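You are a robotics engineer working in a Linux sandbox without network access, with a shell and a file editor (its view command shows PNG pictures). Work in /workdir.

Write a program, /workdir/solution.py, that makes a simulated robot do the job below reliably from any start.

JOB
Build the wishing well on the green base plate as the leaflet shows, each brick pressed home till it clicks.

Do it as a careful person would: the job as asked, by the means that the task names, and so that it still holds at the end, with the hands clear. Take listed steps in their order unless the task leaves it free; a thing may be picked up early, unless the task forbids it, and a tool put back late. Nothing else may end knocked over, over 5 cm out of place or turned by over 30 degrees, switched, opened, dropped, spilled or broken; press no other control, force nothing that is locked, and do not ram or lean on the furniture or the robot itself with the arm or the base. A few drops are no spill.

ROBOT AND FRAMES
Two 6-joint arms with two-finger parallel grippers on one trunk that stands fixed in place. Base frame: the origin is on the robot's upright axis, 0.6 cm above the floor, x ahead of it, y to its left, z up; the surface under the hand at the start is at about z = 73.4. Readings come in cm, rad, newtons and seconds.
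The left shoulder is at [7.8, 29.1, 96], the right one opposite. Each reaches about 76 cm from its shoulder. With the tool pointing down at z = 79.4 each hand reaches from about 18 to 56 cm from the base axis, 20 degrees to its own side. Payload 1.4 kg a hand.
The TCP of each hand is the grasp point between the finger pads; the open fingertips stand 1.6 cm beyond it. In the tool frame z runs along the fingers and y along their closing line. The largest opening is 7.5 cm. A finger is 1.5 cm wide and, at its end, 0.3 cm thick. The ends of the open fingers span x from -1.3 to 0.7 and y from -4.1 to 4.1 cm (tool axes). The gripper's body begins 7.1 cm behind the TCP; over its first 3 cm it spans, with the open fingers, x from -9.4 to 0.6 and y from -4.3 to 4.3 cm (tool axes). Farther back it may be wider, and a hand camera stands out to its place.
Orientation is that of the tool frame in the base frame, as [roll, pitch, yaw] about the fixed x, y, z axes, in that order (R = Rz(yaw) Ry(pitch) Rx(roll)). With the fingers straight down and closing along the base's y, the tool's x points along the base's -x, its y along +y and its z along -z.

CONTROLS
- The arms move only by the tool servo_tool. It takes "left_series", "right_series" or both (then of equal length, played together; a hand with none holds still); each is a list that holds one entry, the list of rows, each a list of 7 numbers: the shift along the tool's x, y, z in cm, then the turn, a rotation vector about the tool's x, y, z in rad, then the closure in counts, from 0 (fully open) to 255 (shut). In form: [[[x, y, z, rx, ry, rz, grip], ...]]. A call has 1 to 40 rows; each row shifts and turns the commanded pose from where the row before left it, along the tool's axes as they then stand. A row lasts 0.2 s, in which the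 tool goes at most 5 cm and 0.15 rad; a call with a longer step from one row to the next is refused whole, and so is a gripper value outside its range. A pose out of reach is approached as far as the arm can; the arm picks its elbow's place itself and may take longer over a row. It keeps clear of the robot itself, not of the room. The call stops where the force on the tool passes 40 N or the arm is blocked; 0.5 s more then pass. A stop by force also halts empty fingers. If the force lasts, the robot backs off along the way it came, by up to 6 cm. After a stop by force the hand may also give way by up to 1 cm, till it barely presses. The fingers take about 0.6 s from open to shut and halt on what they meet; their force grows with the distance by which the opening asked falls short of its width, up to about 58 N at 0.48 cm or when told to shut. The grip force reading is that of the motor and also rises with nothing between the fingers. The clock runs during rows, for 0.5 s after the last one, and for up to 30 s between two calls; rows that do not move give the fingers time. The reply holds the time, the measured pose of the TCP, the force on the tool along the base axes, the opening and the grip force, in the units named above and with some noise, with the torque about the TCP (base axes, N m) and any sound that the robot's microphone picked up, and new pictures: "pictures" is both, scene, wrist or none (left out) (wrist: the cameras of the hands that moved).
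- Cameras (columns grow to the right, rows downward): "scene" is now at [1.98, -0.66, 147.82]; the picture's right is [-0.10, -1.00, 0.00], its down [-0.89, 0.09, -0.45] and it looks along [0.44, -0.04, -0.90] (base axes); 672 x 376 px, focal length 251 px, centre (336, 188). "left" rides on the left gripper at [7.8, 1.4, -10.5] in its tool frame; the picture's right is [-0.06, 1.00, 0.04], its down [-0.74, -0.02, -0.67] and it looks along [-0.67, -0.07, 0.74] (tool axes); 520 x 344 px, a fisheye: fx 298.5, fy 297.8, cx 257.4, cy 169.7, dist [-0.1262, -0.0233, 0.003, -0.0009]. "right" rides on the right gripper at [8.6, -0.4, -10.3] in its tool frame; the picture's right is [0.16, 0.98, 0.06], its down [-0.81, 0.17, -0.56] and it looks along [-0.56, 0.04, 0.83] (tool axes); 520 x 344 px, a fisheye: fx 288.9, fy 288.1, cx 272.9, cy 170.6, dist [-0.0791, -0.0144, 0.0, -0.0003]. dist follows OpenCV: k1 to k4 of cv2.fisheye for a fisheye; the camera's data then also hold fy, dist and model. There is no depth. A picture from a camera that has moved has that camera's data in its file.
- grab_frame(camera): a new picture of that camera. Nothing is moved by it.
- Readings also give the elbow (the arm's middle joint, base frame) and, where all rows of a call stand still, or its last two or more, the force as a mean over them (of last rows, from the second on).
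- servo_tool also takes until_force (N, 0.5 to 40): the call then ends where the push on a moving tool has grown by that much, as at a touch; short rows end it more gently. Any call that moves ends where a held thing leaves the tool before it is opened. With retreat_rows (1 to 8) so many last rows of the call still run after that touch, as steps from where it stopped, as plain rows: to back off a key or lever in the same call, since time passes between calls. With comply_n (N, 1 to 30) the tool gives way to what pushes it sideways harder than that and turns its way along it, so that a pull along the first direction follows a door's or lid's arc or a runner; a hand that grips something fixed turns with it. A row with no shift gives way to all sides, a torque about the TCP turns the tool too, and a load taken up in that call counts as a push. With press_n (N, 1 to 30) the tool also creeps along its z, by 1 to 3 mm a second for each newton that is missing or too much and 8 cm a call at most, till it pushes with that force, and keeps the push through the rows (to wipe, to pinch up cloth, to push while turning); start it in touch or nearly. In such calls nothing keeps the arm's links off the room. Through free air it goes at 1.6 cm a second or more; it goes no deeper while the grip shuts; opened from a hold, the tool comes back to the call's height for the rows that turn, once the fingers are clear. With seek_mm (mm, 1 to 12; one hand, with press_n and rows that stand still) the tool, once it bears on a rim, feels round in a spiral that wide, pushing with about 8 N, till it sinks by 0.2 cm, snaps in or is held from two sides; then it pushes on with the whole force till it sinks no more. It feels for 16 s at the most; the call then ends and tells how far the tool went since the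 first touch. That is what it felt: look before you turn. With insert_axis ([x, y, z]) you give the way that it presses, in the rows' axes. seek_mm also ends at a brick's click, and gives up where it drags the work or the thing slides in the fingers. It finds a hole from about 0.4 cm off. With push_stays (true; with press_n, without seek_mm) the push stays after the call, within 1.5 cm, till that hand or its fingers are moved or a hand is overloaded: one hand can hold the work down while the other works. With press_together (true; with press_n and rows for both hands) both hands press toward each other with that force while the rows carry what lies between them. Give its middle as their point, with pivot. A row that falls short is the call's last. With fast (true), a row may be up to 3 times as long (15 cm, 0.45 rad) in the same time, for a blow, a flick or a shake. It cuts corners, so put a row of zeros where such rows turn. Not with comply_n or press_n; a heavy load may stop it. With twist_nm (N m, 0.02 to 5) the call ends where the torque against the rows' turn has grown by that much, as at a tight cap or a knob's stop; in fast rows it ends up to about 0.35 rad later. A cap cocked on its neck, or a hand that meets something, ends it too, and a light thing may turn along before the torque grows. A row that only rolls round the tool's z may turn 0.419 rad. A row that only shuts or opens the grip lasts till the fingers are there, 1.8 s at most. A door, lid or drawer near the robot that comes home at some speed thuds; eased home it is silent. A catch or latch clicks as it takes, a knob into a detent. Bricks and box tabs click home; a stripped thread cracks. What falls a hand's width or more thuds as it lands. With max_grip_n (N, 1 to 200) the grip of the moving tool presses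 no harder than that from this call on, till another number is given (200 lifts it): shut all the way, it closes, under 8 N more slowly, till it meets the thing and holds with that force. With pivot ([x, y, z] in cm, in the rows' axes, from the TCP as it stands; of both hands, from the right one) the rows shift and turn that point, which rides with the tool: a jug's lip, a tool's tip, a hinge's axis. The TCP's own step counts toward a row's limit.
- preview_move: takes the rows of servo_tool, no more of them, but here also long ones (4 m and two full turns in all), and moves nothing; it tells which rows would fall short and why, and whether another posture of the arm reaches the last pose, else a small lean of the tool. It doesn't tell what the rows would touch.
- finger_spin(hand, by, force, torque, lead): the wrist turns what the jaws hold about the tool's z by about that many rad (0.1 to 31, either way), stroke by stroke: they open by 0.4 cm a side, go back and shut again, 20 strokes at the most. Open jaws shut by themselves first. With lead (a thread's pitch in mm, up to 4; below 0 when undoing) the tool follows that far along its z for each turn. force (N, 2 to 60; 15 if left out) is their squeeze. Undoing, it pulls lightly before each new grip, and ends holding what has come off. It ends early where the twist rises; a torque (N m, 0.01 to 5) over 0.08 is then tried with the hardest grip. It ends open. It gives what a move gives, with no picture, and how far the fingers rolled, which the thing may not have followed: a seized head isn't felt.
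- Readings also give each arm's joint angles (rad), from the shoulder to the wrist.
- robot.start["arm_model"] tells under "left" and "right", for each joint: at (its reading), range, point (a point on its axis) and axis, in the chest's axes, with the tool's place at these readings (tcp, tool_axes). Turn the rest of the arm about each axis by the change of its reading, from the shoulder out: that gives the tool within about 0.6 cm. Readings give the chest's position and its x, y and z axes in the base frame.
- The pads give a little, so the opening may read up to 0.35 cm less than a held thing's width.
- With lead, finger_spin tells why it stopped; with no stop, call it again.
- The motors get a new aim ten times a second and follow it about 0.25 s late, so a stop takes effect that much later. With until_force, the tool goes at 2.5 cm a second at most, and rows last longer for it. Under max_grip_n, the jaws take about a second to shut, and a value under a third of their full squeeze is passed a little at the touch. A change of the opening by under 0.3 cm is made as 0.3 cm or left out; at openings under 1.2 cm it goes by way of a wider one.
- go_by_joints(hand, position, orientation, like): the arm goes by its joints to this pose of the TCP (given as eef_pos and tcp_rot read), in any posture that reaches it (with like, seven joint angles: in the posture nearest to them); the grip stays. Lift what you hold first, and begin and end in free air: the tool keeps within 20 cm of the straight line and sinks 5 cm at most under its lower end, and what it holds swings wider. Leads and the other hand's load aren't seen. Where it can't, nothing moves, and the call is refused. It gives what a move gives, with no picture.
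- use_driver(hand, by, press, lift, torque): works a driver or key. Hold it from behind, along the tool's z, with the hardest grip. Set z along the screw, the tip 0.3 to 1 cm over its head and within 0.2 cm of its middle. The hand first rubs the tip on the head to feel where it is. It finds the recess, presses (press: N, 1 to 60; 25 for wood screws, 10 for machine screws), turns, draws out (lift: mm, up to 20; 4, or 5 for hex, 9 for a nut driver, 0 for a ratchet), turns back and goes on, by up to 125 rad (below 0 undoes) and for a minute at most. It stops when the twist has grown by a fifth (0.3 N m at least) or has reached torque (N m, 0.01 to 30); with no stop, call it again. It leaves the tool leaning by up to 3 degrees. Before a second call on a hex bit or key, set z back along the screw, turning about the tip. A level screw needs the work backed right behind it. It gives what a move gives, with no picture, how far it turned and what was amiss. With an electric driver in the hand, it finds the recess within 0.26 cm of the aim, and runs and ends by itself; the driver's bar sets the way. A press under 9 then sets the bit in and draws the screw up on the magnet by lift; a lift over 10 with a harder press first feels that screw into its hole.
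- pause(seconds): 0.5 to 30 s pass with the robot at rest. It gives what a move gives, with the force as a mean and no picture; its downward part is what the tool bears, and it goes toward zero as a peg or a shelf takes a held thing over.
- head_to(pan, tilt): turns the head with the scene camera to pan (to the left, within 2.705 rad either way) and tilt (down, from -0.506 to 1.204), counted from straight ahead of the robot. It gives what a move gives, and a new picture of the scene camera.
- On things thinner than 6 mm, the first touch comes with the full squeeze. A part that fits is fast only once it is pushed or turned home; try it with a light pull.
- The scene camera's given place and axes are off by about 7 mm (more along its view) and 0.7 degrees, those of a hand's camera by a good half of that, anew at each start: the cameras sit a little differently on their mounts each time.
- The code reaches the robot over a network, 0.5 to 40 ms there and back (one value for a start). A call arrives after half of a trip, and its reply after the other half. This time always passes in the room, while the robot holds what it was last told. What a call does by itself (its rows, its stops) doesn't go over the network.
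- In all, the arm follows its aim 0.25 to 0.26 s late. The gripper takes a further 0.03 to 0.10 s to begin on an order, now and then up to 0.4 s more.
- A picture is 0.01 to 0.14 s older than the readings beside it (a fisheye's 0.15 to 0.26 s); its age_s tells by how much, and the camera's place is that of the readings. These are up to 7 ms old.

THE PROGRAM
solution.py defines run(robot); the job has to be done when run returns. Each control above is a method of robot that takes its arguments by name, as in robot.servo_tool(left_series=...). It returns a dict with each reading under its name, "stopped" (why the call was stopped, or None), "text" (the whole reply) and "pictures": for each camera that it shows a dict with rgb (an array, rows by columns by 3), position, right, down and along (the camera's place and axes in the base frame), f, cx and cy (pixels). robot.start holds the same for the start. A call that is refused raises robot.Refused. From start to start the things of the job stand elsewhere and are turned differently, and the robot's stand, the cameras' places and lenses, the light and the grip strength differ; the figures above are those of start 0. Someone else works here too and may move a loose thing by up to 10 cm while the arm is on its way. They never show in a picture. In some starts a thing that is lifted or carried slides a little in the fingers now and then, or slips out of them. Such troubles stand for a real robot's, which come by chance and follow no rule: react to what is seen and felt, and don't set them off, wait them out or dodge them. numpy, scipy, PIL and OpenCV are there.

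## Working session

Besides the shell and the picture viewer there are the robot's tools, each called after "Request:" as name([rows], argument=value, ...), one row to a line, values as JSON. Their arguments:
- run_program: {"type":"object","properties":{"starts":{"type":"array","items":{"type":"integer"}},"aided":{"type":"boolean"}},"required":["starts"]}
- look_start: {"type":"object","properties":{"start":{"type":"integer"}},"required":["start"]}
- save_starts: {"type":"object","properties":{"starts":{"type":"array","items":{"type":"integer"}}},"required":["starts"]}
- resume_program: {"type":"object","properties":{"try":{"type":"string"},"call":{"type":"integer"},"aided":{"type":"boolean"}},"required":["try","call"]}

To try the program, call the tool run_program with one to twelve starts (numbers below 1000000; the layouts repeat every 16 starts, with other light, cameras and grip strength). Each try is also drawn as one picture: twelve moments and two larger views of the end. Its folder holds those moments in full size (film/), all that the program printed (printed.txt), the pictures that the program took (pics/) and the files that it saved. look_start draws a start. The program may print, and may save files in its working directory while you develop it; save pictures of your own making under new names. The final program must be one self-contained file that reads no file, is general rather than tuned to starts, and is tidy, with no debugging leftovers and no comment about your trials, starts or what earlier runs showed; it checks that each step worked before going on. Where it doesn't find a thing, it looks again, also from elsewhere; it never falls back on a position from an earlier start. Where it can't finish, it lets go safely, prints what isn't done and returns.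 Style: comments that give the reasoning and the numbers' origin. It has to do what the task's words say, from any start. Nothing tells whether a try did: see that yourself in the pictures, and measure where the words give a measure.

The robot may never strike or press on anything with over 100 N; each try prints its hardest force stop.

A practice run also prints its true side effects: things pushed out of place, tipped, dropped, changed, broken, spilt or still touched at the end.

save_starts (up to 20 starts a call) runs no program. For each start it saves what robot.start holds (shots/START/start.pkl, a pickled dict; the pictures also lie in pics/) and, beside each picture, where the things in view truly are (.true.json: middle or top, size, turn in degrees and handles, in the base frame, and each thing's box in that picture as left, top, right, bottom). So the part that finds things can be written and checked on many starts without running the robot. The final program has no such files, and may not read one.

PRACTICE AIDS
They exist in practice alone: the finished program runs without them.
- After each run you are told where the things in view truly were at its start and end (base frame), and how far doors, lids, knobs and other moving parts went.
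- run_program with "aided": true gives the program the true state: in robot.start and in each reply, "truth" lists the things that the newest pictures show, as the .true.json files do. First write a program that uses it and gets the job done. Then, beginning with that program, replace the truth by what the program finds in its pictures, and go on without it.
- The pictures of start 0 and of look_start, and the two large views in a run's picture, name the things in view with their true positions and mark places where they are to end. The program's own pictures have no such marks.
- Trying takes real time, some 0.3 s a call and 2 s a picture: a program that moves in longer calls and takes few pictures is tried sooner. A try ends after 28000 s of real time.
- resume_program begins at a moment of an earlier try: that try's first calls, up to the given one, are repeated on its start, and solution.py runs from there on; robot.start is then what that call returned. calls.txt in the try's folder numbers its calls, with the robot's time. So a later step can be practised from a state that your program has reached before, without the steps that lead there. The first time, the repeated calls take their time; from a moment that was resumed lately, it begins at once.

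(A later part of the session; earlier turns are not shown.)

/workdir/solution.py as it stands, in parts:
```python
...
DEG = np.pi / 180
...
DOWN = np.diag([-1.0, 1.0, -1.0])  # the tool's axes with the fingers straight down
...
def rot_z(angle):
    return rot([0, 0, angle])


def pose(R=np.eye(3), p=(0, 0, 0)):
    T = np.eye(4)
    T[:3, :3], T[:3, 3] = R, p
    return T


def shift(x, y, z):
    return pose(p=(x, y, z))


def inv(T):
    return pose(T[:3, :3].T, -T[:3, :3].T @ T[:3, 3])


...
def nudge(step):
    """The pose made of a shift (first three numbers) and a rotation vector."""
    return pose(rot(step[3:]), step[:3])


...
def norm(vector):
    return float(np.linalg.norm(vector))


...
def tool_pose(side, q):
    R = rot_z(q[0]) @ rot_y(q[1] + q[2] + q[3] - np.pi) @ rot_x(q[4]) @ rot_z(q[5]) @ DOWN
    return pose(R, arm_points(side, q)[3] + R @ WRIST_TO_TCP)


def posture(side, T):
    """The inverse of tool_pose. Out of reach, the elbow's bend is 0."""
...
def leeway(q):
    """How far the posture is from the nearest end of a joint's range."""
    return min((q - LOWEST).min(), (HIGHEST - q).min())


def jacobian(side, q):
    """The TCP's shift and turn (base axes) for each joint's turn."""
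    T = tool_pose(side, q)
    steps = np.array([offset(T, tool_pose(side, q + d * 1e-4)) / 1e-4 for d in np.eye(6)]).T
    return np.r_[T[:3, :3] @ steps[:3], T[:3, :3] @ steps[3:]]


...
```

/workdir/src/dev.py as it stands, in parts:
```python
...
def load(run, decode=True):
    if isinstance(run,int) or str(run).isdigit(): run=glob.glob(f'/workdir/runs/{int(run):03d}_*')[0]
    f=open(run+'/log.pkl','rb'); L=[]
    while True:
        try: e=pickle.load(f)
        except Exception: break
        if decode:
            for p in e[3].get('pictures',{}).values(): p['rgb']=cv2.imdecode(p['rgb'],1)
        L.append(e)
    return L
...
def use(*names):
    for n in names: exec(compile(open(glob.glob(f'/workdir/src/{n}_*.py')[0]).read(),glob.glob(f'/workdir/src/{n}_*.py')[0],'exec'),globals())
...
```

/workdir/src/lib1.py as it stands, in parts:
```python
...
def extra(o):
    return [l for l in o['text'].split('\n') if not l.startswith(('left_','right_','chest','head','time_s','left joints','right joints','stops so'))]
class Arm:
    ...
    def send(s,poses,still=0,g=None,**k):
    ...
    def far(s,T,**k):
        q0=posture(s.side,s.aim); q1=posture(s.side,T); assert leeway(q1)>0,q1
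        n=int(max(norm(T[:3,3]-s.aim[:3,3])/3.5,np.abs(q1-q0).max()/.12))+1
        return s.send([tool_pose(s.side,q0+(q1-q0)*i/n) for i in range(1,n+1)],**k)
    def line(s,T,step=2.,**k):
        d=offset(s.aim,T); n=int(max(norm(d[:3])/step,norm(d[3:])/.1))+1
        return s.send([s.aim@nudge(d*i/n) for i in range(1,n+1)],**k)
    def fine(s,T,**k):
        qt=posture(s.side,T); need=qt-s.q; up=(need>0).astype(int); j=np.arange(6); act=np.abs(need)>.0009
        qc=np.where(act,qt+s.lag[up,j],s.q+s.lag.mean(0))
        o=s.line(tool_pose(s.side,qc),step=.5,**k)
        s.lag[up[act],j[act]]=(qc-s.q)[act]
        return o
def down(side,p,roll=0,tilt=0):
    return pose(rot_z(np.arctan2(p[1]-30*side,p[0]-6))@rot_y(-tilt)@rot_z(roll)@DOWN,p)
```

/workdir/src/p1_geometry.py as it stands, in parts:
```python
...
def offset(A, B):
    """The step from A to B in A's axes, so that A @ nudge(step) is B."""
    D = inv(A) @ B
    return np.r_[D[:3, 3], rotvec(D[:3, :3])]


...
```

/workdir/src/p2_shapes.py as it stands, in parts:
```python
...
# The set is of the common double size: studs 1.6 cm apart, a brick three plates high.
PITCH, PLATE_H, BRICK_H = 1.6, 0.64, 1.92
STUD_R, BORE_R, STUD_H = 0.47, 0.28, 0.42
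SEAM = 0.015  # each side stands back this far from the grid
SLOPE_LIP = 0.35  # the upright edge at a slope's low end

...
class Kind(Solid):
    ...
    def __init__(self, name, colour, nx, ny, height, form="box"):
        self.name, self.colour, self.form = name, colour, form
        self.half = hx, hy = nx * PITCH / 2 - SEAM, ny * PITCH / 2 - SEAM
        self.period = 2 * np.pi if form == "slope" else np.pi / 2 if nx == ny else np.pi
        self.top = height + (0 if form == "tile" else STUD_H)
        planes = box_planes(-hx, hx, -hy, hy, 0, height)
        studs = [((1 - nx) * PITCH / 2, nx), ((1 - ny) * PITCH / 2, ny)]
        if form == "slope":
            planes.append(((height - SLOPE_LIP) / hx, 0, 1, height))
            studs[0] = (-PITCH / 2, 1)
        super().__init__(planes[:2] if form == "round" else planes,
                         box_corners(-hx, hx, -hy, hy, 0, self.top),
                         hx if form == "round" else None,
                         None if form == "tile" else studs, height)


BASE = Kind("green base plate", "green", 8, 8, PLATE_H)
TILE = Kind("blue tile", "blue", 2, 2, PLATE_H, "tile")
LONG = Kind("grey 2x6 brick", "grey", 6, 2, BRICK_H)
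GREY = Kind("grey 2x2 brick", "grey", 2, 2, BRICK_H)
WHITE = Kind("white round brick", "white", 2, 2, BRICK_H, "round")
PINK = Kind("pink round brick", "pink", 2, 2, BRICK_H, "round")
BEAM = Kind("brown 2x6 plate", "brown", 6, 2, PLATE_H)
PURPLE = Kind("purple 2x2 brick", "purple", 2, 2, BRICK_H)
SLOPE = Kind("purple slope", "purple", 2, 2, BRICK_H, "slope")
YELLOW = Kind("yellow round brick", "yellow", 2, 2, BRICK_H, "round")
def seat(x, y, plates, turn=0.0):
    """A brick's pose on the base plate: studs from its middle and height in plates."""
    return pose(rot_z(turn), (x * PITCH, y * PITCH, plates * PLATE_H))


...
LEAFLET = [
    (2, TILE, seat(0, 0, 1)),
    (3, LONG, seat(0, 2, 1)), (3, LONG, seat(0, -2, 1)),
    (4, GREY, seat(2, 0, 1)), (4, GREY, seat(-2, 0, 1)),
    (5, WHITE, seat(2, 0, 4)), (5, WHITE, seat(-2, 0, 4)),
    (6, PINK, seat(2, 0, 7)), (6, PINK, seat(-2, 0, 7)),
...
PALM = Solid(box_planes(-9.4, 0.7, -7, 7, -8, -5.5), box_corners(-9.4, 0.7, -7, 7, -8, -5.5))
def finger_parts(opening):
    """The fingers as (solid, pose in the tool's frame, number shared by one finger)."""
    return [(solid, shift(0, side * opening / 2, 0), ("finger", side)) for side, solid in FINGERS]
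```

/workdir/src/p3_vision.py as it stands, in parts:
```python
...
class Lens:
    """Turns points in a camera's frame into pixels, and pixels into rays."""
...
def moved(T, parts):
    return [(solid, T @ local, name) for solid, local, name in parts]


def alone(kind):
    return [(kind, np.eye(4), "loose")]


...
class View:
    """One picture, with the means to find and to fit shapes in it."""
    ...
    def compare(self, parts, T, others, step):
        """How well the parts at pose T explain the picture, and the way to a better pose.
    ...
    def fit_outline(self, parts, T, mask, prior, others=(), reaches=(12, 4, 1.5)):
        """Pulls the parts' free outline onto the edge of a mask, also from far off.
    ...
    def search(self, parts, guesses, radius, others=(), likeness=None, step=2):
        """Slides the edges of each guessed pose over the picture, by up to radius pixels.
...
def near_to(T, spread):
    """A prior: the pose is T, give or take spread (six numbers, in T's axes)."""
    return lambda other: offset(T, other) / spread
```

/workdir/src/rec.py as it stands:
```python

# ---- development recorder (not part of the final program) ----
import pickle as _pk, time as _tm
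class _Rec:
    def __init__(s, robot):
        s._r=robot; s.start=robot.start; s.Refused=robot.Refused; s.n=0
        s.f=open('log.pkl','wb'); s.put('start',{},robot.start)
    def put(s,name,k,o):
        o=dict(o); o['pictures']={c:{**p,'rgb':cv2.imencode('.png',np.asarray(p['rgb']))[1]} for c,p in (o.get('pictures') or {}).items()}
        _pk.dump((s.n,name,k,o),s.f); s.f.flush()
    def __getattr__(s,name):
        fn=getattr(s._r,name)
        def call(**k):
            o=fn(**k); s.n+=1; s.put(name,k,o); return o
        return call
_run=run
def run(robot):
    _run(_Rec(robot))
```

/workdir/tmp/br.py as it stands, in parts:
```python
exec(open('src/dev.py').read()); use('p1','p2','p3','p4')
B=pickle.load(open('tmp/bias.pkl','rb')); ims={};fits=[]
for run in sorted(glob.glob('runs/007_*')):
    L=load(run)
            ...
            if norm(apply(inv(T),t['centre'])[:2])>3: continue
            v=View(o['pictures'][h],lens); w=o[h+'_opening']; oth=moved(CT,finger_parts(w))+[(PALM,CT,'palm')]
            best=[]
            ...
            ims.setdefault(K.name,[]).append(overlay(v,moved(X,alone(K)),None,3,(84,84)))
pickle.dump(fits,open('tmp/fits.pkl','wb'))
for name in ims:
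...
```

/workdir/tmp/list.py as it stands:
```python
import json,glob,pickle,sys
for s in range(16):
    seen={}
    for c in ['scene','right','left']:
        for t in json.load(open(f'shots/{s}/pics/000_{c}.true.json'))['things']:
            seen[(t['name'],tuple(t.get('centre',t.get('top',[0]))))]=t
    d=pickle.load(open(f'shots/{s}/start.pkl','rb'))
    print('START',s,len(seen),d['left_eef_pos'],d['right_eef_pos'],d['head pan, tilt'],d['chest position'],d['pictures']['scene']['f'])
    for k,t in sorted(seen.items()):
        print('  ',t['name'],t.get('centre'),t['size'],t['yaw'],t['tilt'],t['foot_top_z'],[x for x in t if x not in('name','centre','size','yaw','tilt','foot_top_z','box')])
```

View /workdir/tmp/m.png

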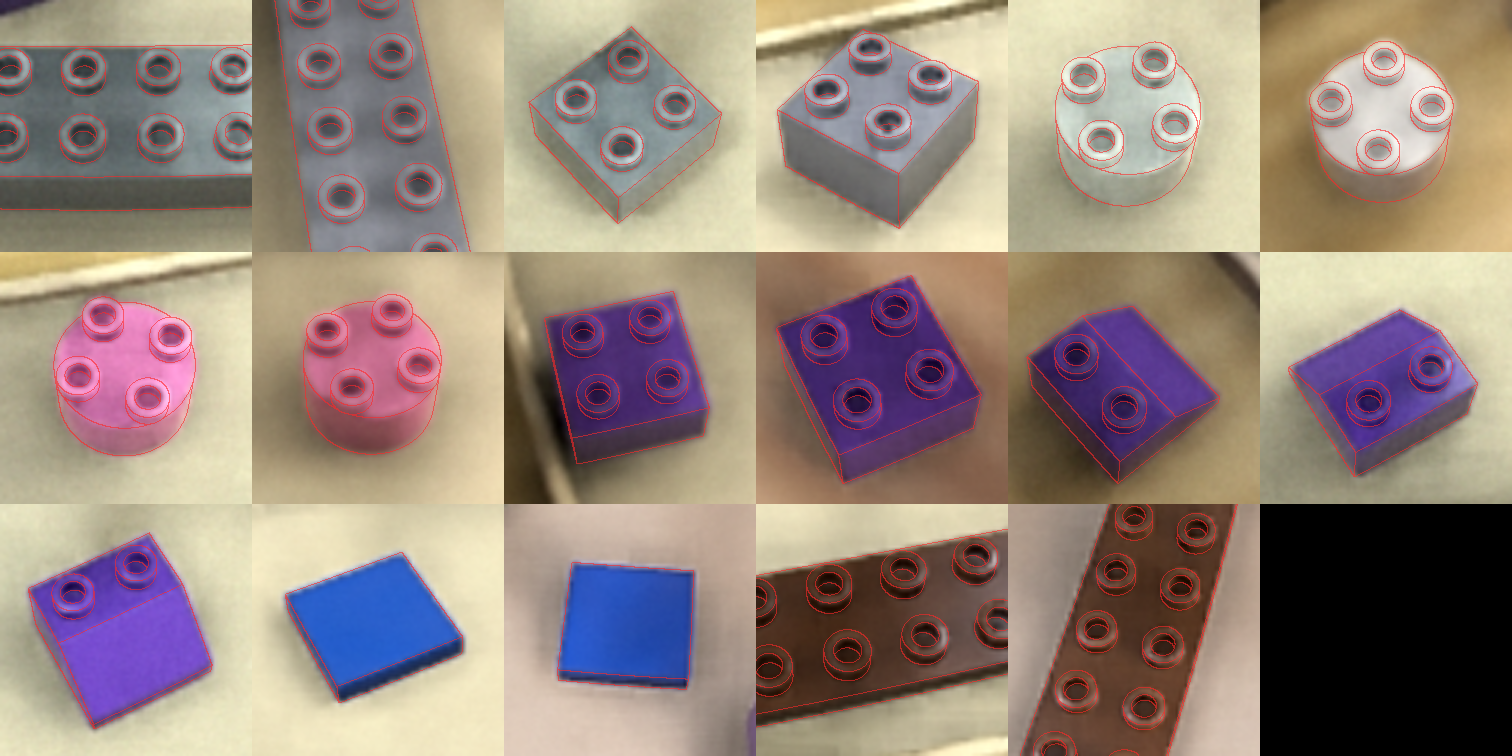

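```bash
cd /workdir && export OMP_NUM_THREADS=1 OPENBLAS_NUM_THREADS=1 && cat > tmp/shape.py <<'E'
exec(open('src/dev.py').read()); use('p1','p2','p3','p4')
import re
B=pickle.load(open('tmp/bias.pkl','rb')); fits=pickle.load(open('tmp/fits.pkl','rb')); data=[]
for run in sorted(glob.glob('runs/007_*')):
    L=load(run); lens={}
    for r,h,n,name,X,X0,*_ in fits:
        if r!=run: continue
        o=L[n][3]; CT=B[run,h][1]; l=lens.setdefault(h,Lens(o['pictures'][h]))
        data.append([View(o['pictures'][h],l),name,X,near_to(X0,np.r_[1,1,1,.012,.012,.1]),moved(CT,finger_parts(o[h+'_opening'])),X0])
src=open('src/p2_shapes.py').read()
def setp(x):
    s=re.sub(r'STUD_R, BORE_R, STUD_H = .*','STUD_R, BORE_R, STUD_H = %f,%f,%f'%tuple(x[:3]),src)
    s=re.sub(r'SEAM = .*','SEAM = %f'%x[3],s); s=re.sub(r'SLOPE_LIP = .*','SLOPE_LIP = %f'%x[4],s)
    s=s.replace('hx if form == "round"','hx+%f if form == "round"'%x[5]).replace('/ hx, 0, 1, height))','/ hx, 0, 1, height+%f))'%x[6])
    s=s.replace('1.6, 0.64, 1.92','1.6, %f, %f'%(x[7],x[8]))
    exec(s,globals()); return {k.name:k for _,k,_ in LEAFLET}
def total(x,keep=False):
    K=setp(x); G=0
    for d in data:
        X,g=d[0].fit(alone(K[d[1]]),d[2],d[3],d[4],steps=(1,),rounds=3); G+=d[0].compare(alone(K[d[1]]),X,d[4],1)[0]
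        if keep: d[2]=X
    return G
x=np.array([.47,.28,.42,.015,.35,0,0,.64,1.92]); st=np.array([.02,.02,.04,.02,.07,.025,.04,.05,.05])
for it in range(3):
    total(x,True); g0=total(x)
    for k in range(9):
        d=np.eye(9)[k]*st[k]; a,b=total(x-d),total(x+d); c=a+b-2*g0
        t=np.clip((a-b)/(2*c),-2,2) if c<0 else np.sign(b-a); x=x+t*d; g0=total(x,True)
    print(x.round(3).tolist(),g0,np.mean([offset(d[5],d[2])[2] for d in data]),flush=True)
E
python tmp/shape.py
```

```text
[0.467, 0.295, 0.404, 0.027, 0.49, 0.029, 0.048, 0.59, 1.82] 4492.491241455078 -0.016737587774126112
[0.459, 0.301, 0.42, 0.03, 0.576, 0.001, 0.003, 0.539, 1.864] 4519.459414672851 0.012501024466432191
[0.458, 0.265, 0.424, 0.028, 0.608, 0.004, 0.021, 0.558, 1.871] 4491.882531738281 -0.021954739008533567
```

```bash
cd /workdir && sed -i 's/STUD_R, BORE_R, STUD_H = .*/STUD_R, BORE_R, STUD_H = 0.46, 0.28, 0.42/; s/^SEAM = 0.015/SEAM = 0.03/; s/^SLOPE_LIP = 0.35/SLOPE_LIP = 0.62/' src/p2_shapes.py && cat > src/lib2.py <<'E'
import pickle
def kind_of(name):
    for k,K in (('green',BASE),('tile',TILE),('grey two-by-six',LONG),('grey',GREY),('white',WHITE),('pink',PINK),('brown',BEAM),('sloped',SLOPE),('purple',PURPLE),('yellow',YELLOW)):
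        if k in name: return K
def true_pose(t): return pose(rot_z(t['yaw']*DEG),[*t['centre'][:2],t['centre'][2]-kind_of(t['name']).top/2])
def dark(v):
    g=cv2.GaussianBlur(v.rgb,(0,0),1).max(2)
    return g<cv2.threshold(g[60:280,120:400],0,1,cv2.THRESH_OTSU)[0]
def green(v):
    a=np.float32(cv2.GaussianBlur(v.rgb,(0,0),0.8))
    m=np.uint8((a[...,1]-a[...,0]>10+0.1*a[...,1])&(a[...,1]>a[...,2]))
    return ndimage.binary_fill_holes(cv2.morphologyEx(m,cv2.MORPH_CLOSE,np.ones((5,5))))
KP=np.array([80,80,80,10,10,10])*100.
LOG=open('exp.txt','w')
def log(*a): print(*a,file=LOG,flush=True)
def fmt(d): return '[%5.1f %5.1f %5.1f mm | %4.1f %4.1f %4.1f]'%(*d[:3]*10,*np.degrees(d[3:]))
class X:
    def __init__(s,robot):
        s.r=robot; s.A={h:Arm(robot,h) for h in('left','right')}
        for a in s.A.values(): s.park(a); a.bias=np.zeros(6); a.obs=[]; a.lens=Lens(robot.start['pictures'][a.h]); a.CT=None
        s.truth=robot.head_to(pan=-.1,tilt=1.05)['truth']; s.used=[]
        s.P=true_pose([t for t in s.truth if 'green' in t['name']][0]); s.parts=[(BASE,np.eye(4),'base')]
        for a in s.A.values():
            for roll,d in((0,12),(1.2,7),(-1.2,7)):
                for tilt in np.arange(0,1,.1):
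                    T=down(a.side,s.P[:3,3],roll,tilt)@shift(0,0,-d)
                    if leeway(posture(a.side,T))>.1: break
                a.far(T,still=2,pictures='wrist',g=80)
                if a.CT is None:
                    v=View(a.o['pictures'][a.h],a.lens); CT=inv(v.stated)@a.T; fp=finger_parts(a.w)
                    pr=lambda X:offset(inv(CT),inv(X))/np.r_[.5,.5,.7,.005,.005,.005]
                    T1,sh=v.fit_outline(fp,CT,dark(v)&~green(v),pr,[(PALM,CT,'palm')]); a.CT,g=v.fit(fp,T1,pr,[(PALM,T1,'palm')]); log('fingers',a.h,sh,g,fmt(offset(CT,a.CT)))
                a.obs.append((a.q,inv(a.CT)@s.well(a,s.view(a),[],True)))
            f=lambda x:np.r_[np.ravel([offset(inv(tool_pose(a.side,q+x))@s.P,Z)/np.r_[.1,.1,.1,.005,.005,.005] for q,Z in a.obs]),x/.03]
            a.bias=least_squares(f,np.zeros(6),x_scale=.01).x; s.park(a)
        pickle.dump({h:(a.bias,a.CT) for h,a in s.A.items()},open('cal.pkl','wb'))
    def park(s,a):
        az=a.side*1.3; a.far(pose(rot_z(az)@DOWN,np.array([6,30*a.side,95])+rot_z(az)@[22,0,0]))
    def true(s,a): return tool_pose(a.side,a.q+a.bias)
    def read(s,a,T): return tool_pose(a.side,posture(a.side,T)-a.bias)
    def view(s,a):
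        v=View(a.o['pictures'][a.h],a.lens); v.hand=moved(a.CT,finger_parts(a.w))+[(PALM,a.CT,'palm')]; v.W=a.CT@inv(s.true(a)); return v
    def well(s,a,v,held,wide=False):
        X0=v.W@s.P; pr=near_to(X0,np.r_[1,1,.7,.07,.07,.1] if wide else np.r_[1,1,.4,.015,.015,.1])
        X1,v.sh=v.fit_outline(alone(BASE),X0,green(v),pr,v.hand+held+moved(X0,s.parts[1:]))
        X,v.g=v.fit(s.parts,X1,pr,v.hand+held); return X
    def pick(s,K,tip,goal):
        s.truth=s.r.head_to(pan=-.1,tilt=1.05)['truth']; opts=[]
        for t in s.truth:
            B=true_pose(t)
            if kind_of(t['name']) is not K or norm(B[:2,3]-s.P[:2,3])<7: continue
            for a in s.A.values():
                for k in range(4):
                    if K.half[0]>2 and k%2: continue
                    G=pose(rot_z(k*np.pi/2)@DOWN,[0,0,tip+1.6])
                    for m in np.arange(0,6.2,K.period):
                        S=goal@pose(rot_z(m)); qs=[posture(a.side,T@G@shift(0,0,-d)) for T in(B,s.P@S) for d in(0,6)]
                        if min(map(leeway,qs))>.08: opts.append((abs(qs[0][5])+abs(qs[2][5])-qs[2][2],a,B,G,S))
        if not opts: log('no',K.name); return None
        _,a,B,G,S=min(opts,key=lambda e:e[0])
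        a.far(s.read(a,B@G@shift(0,0,-6)),still=2,pictures='wrist',g=80)
        B2=min([true_pose(t) for t in a.o['truth'] if kind_of(t['name']) is K],key=lambda T:norm(T[:3,3]-B[:3,3]))
        if norm(B2[:3,3]-B[:3,3])>1: s.park(a); return s.pick(K,tip,goal)
        for d in(2.5,0):
            v=s.view(a); X0=v.W@B; X1=v.search(alone(K),[X0],14,v.hand)[0][1]
            X,g=v.fit(alone(K),X1,near_to(X0,np.r_[1,1,.3,.01,.01,.1]),v.hand); log(' see',K.name,a.h,fmt(offset(X0,X)),g); B=inv(v.W)@X
            a.fine(s.read(a,B@G@shift(0,0,-d)),still=1,pictures='wrist' if d else 'none')
        a.fine(s.read(a,B@G)); H=inv(s.true(a))@B; log(' grasp',fmt(offset(inv(G),H)))
        a.send([],still=1,g=255); a.line(shift(0,0,6)@a.aim); log(' opening',a.w)
        d=offset(np.eye(4),H@G); s.H=nudge(d*[1,0,1,0,1,0])@inv(G); s.K=K; s.S=S; s.a=a
        return a
    def look(s,tag,held=True):
        a=s.a; v=s.view(a); K=s.K
        X0=a.CT@s.H; pr=near_to(X0,np.r_[.3,.3,.3,.02,.02,.05])
        Xw=s.well(a,v,moved(X0,alone(K))); s.P=inv(v.W)@Xw
        Xh,g=v.fit(alone(K),X0,pr,v.hand+moved(Xw,s.parts)); dH=offset(s.H,inv(a.CT)@Xh); s.H=inv(a.CT)@Xh
        e=offset(Xw@s.S,Xh); log('  %3d %-8s'%(s.r.n,tag),fmt(e),'inhand',fmt(dH),'z %.2f'%a.T[2,3],'F',a.F.round(),'P',s.P[:3,3],'%.2f %d %d'%(v.sh,v.g,g),*extra(a.o),a.o['stopped'] or ''); return e
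    def target(s,off): return s.read(s.a,s.P@s.S@nudge(np.array(off,float))@inv(s.H))
    def push(s,F,**k):
        a=s.a; r=(s.true(a)@s.H)[:3,3]-s.true(a)[:3,3]; f=np.array(F,float)
        qc=a.q+jacobian(a.side,a.q+a.bias).T@np.r_[f,np.cross(r,f)]/KP
        return a.line(tool_pose(a.side,qc),step=.6,**k)
    def align(s,off):
        a=s.a; off=np.array(off,float); up=np.eye(6)[2]
        a.far(s.target(up*6)); a.line(s.target(off+up*1.8),still=2,pictures='wrist'); s.look('hover')
        for i in range(4):
            a.fine(s.target(off+up*.62),still=1,pictures='wrist'); e=s.look('near')
            if norm((e-off)[:2])<.07 and i: break
    def leave(s):
        a=s.a; s.push([0,0,-1]); a.send([],still=1,g=115); s.parts.append((s.K,s.S,len(s.parts)))
        a.line(shift(0,0,6)@a.T,step=1,still=2,pictures='wrist'); s.park(a)
E
cat > tmp/e2.py <<'E'
def run(robot):
    x=X(robot); mode=int(round(x.P[0,3]*10))
    k={387:0,422:1}.get(mode,2)
    offs=[[0,0,0,0,0,0],[.1,.1,0,0,0,0],[.25,0,0,0,0,0]]
    for i,(K,tip,goal) in enumerate([(GREY,.8,seat(2,0,1)),(PINK,.8,seat(-2,0,1)),(TILE,.3,seat(0,2,1))]):
        a=x.pick(K,tip,goal)
        if a is None: continue
        x.align(offs[(k+i)%3] if K is not TILE else offs[0])
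        a.line(shift(0,0,-.8)@a.aim,step=.2,still=2,pictures='wrist'); x.look('touch')
        for F in (5,10,16,23,32):
            o=x.push([0,0,-F],still=2,pictures='wrist'); x.look('F%d'%F)
            if 'click' in o['text']: break
        x.leave()
E
cat src/p[1-4]_*.py src/lib1.py src/lib2.py tmp/e2.py src/rec.py > solution.py; python tmp/list.py | grep -i -E "green|plate" | head -20 | cut -c1-150
```

```text
   brown two-by-six building plate [34.7, -25.7, 74.4] [9.6, 3.2, 1.1] 142.0 0 [73.9, 75.0] []
   green base plate [39.9, -12.0, 74.4] [12.8, 12.8, 1.1] 104.0 0 [73.9, 75.0] []
   brown two-by-six building plate [39.6, -30.9, 75.6] [9.6, 3.2, 1.1] -74.0 0 [75.0, 76.1] []
   green base plate [49.9, -16.6, 75.6] [12.8, 12.8, 1.1] 161.0 0 [75.0, 76.1] []
   brown two-by-six building plate [37.2, -31.1, 74.4] [9.6, 3.2, 1.1] 77.0 0 [73.8, 74.9] []
   green base plate [45.6, -13.9, 74.4] [12.8, 12.8, 1.1] 96.0 0 [73.8, 74.9] []
   brown two-by-six building plate [28.1, -33.6, 75.4] [9.6, 3.2, 1.1] -91.0 0 [74.8, 75.9] []
   green base plate [33.0, -20.2, 75.4] [12.8, 12.8, 1.1] -1.0 0 [74.8, 75.9] []
   brown two-by-six building plate [49.3, -32.2, 74.5] [9.6, 3.2, 1.1] -73.0 0 [74.0, 75.0] []
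   green base plate [53.6, -14.9, 74.5] [12.8, 12.8, 1.1] 99.0 0 [74.0, 75.0] []
   brown two-by-six building plate [41.0, -32.9, 74.3] [9.6, 3.2, 1.1] -90.0 0 [73.8, 74.9] []
   green base plate [48.7, -16.4, 74.3] [12.8, 12.8, 1.1] 100.0 0 [73.8, 74.9] []
   brown two-by-six building plate [41.0, -26.4, 75.0] [9.6, 3.2, 1.1] -81.0 0 [74.5, 75.6] []
   green base plate [44.6, -6.3, 75.0] [12.8, 12.8, 1.1] 110.0 0 [74.5, 75.6] []
   brown two-by-six building plate [38.5, -32.0, 75.3] [9.6, 3.2, 1.1] -84.0 0 [74.7, 75.8] []
   green base plate [47.0, -15.1, 75.3] [12.8, 12.8, 1.1] 22.0 0 [74.7, 75.8] []
   brown two-by-six building plate [36.2, -8.6, 75.7] [9.6, 3.2, 1.1] -163.0 0 [75.2, 76.3] []
   green base plate [38.7, 4.9, 75.7] [12.8, 12.8, 1.1] 83.0 0 [75.2, 76.3] []
   brown two-by-six building plate [34.7, -26.8, 75.5] [9.6, 3.2, 1.1] -109.0 0 [75.0, 76.0] []
   green base plate [41.8, -11.8, 75.5] [12.8, 12.8, 1.1] -79.0 0 [75.0, 76.0] []
```

Request:
run_program(starts=[8,27,0], aided=true)

```text
start 8: the program ran to its end; ended at 196 s after 80 calls; force stops 0; side effects: none; picture: runs/009_start8/film.png
truly, at the start (base frame, cm): green base plate middle [38.7, 4.9, 75.7], turned 83.0 degrees; blue two-by-two building tile middle [48.3, -12.7, 75.5], turned -159.0 degrees; grey two-by-six brick middle [38.9, -29.7, 76.4], turned -20.0 degrees; grey two-by-six brick middle [47.2, 28.8, 76.4], turned 178.0 degrees; grey two-by-two brick middle [37.8, 23.5, 76.4], turned -67.0 degrees; grey two-by-two brick middle [42.8, 18.2, 76.4], turned 44.0 degrees; white round brick middle [32.0, 31.4, 76.4], turned 15.0 degrees; white round brick middle [39.8, 35.7, 76.4], turned -30.0 degrees; pink round brick middle [44.2, -23.8,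 76.4], turned 162.0 degrees; pink round brick middle [50.1, 11.2, 76.4], turned 108.0 degrees; brown two-by-six building plate middle [36.2, -8.6, 75.7], turned -163.0 degrees; purple two-by-two brick middle [24.2, 36.0, 75.9], turned 138.0 degrees; purple two-by-two sloped brick middle [26.3, -19.8, 75.9], turned -16.0 degrees; purple two-by-two sloped brick middle [27.1, 0.3, 75.9], turned 156.0 degrees; purple two-by-two sloped brick middle [23.4, 28.6, 75.9], turned -32.0 degrees; purple two-by-two sloped brick middle [51.8, -2.7, 76.4], turned 168.0 degrees
truly, at the end (base frame, cm): green base plate middle [40.5, 5.2, 75.7], turned 79.0 degrees; blue two-by-two building tile middle [36.6, 5.7, 76.6], turned -101.0 degrees; grey two-by-six brick middle [38.9, -29.7, 76.4], turned -20.0 degrees; grey two-by-six brick middle [47.2, 28.9, 76.4], turned 178.0 degrees; grey two-by-two brick middle [37.8, 23.6, 76.4], turned -67.0 degrees; grey two-by-two brick middle [41.1, 8.3, 77.4], turned 80.0 degrees; white round brick middle [32.0, 31.4, 76.4], turned 15.0 degrees; white round brick middle [39.8, 35.7, 76.4], turned -30.0 degrees; pink round brick middle [40.1, 2.5, 77.2], turned -105.0 degrees; pink round brick middle [50.1, 11.2, 76.4], turned 108.0 degrees; brown two-by-six building plate middle [36.1, -8.6, 75.7], turned -163.0 degrees; purple two-by-two brick middle [24.2, 36.0, 75.9], turned 138.0 degrees; purple two-by-two sloped brick middle [26.3, -19.8, 75.9], turned -16.0 degrees; purple two-by-two sloped brick middle [27.1, 0.3, 75.9], turned 156.0 degrees; purple two-by-two sloped brick middle [23.4, 28.6, 75.9], turned -32.0 degrees; purple two-by-two sloped brick middle [51.8, -2.7, 76.4], turned 168.0 degrees

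start 27: the program ran to its end; ended at 197 s after 78 calls; force stops 0; side effects: none; picture: runs/009_start27/film.png
truly, at the start (base frame, cm): green base plate middle [42.2, 2.6, 74.1], turned 17.0 degrees; blue two-by-two building tile middle [50.0, -7.1, 73.9], turned 139.0 degrees; grey two-by-six brick middle [50.7, -26.6, 74.8], turned 173.0 degrees; grey two-by-six brick middle [39.1, 35.9, 74.8], turned -178.0 degrees; grey two-by-two brick middle [56.5, 5.5, 74.8], turned 10.0 degrees; grey two-by-two brick middle [53.6, 30.4, 74.8], turned 113.0 degrees; white round brick middle [25.8, 44.5, 74.3], turned -92.0 degrees; white round brick middle [40.9, 28.4, 74.8], turned 44.0 degrees; pink round brick middle [34.3, 25.7, 74.8], turned -111.0 degrees; pink round brick middle [38.3, -31.1, 74.8], turned 147.0 degrees; brown two-by-six building plate middle [40.5, -13.2, 74.1], turned -145.0 degrees; purple two-by-two brick middle [42.6, 46.5, 74.3], turned 156.0 degrees; purple two-by-two sloped brick middle [29.4, -16.5, 74.3], turned -85.0 degrees; purple two-by-two sloped brick middle [27.7, 20.4, 74.3], turned -86.0 degrees; purple two-by-two sloped brick middle [51.2, -13.1, 74.8], turned -36.0 degrees; purple two-by-two sloped brick middle [26.6, 31.6, 74.3], turned 165.0 degrees
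truly, at the end (base frame, cm): green base plate middle [42.2, 2.6, 74.1], turned 17.0 degrees; blue two-by-two building tile middle [41.5, 5.8, 75.0], turned -73.0 degrees; grey two-by-six brick middle [50.7, -26.6, 74.8], turned 173.0 degrees; grey two-by-six brick middle [39.1, 35.9, 74.8], turned -178.0 degrees; grey two-by-two brick middle [56.5, 5.4, 74.8], turned 10.0 degrees; grey two-by-two brick middle [45.3, 3.5, 75.4], turned 17.0 degrees; white round brick middle [25.8, 44.5, 74.3], turned -92.0 degrees; white round brick middle [40.9, 28.4, 74.8], turned 44.0 degrees; pink round brick middle [38.8, 1.5, 75.6], turned -160.0 degrees; pink round brick middle [38.3, -31.1, 74.8], turned 147.0 degrees; brown two-by-six building plate middle [40.5, -13.2, 74.1], turned -145.0 degrees; purple two-by-two brick middle [42.6, 46.5, 74.3], turned 156.0 degrees; purple two-by-two sloped brick middle [29.4, -16.5, 74.3], turned -85.0 degrees; purple two-by-two sloped brick middle [27.7, 20.4, 74.3], turned -86.0 degrees; purple two-by-two sloped brick middle [51.2, -13.1, 74.8], turned -36.0 degrees; purple two-by-two sloped brick middle [26.6, 31.6, 74.3], turned 165.0 degrees
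   ! 81.0 None ['heard: click']

start 0: the program ran to its end; ended at 161 s after 72 calls; force stops 0; side effects: none; picture: runs/009_start0/film.png
truly, at the start (base frame, cm): green base plate middle [39.9, -12.0, 74.4], turned 104.0 degrees; blue two-by-two building tile middle [46.9, -25.9, 74.2], turned 93.0 degrees; grey two-by-six brick middle [39.0, -46.3, 75.1], turned 16.0 degrees; grey two-by-six brick middle [39.0, 10.8, 75.1], turned -143.0 degrees; grey two-by-two brick middle [52.5, -23.0, 75.1], turned 155.0 degrees; grey two-by-two brick middle [42.6, 7.0, 75.1], turned 121.0 degrees; white round brick middle [49.4, -3.3, 75.1], turned -71.0 degrees; white round brick middle [23.6, 13.5, 74.6], turned 141.0 degrees; pink round brick middle [53.5, -30.9, 75.1], turned 161.0 degrees; pink round brick middle [31.0, 20.2, 75.1], turned 69.0 degrees; brown two-by-six building plate middle [34.7, -25.7, 74.4], turned 142.0 degrees; purple two-by-two brick middle [49.1, 11.2, 75.1], turned -43.0 degrees; purple two-by-two sloped brick middle [35.6, 0.2, 75.1], turned 19.0 degrees; purple two-by-two sloped brick middle [50.8, 17.6, 75.1], turned -24.0 degrees; purple two-by-two sloped brick middle [24.1, 26.2, 74.6], turned 130.0 degrees; purple two-by-two sloped brick middle [43.8, 31.9, 74.6], turned -135.0 degrees
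truly, at the end (base frame, cm): green base plate middle [39.8, -11.9, 74.4], turned 104.0 degrees; blue two-by-two building tile middle [36.5, -13.2, 75.3], turned 104.0 degrees; grey two-by-six brick middle [39.0, -46.3, 75.1], turned 16.0 degrees; grey two-by-six brick middle [39.0, 10.8, 75.1], turned -143.0 degrees; grey two-by-two brick middle [39.0, -8.8, 75.7], turned -166.0 degrees; grey two-by-two brick middle [42.6, 7.0, 75.1], turned 121.0 degrees; white round brick middle [49.4, -3.3, 75.1], turned -71.0 degrees; white round brick middle [23.6, 13.5, 74.6], turned 141.0 degrees; pink round brick middle [40.5, -15.0, 75.7], turned -166.0 degrees; pink round brick middle [31.0, 20.2, 75.1], turned 69.0 degrees; brown two-by-six building plate middle [34.7, -25.7, 74.4], turned 142.0 degrees; purple two-by-two brick middle [49.1, 11.3, 75.1], turned -43.0 degrees; purple two-by-two sloped brick middle [35.6, 0.2, 75.1], turned 19.0 degrees; purple two-by-two sloped brick middle [50.8, 17.6, 75.1], turned -24.0 degrees; purple two-by-two sloped brick middle [24.1, 26.2, 74.6], turned 130.0 degrees; purple two-by-two sloped brick middle [43.8, 31.9, 74.6], turned -135.0 degrees
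   ! 75.4 None ['heard: click']
   ! 109.5 None ['heard: click, pop']
   ! 111.5 None ['heard: click']
   ! 112.4 None ['heard: pop, click']
```

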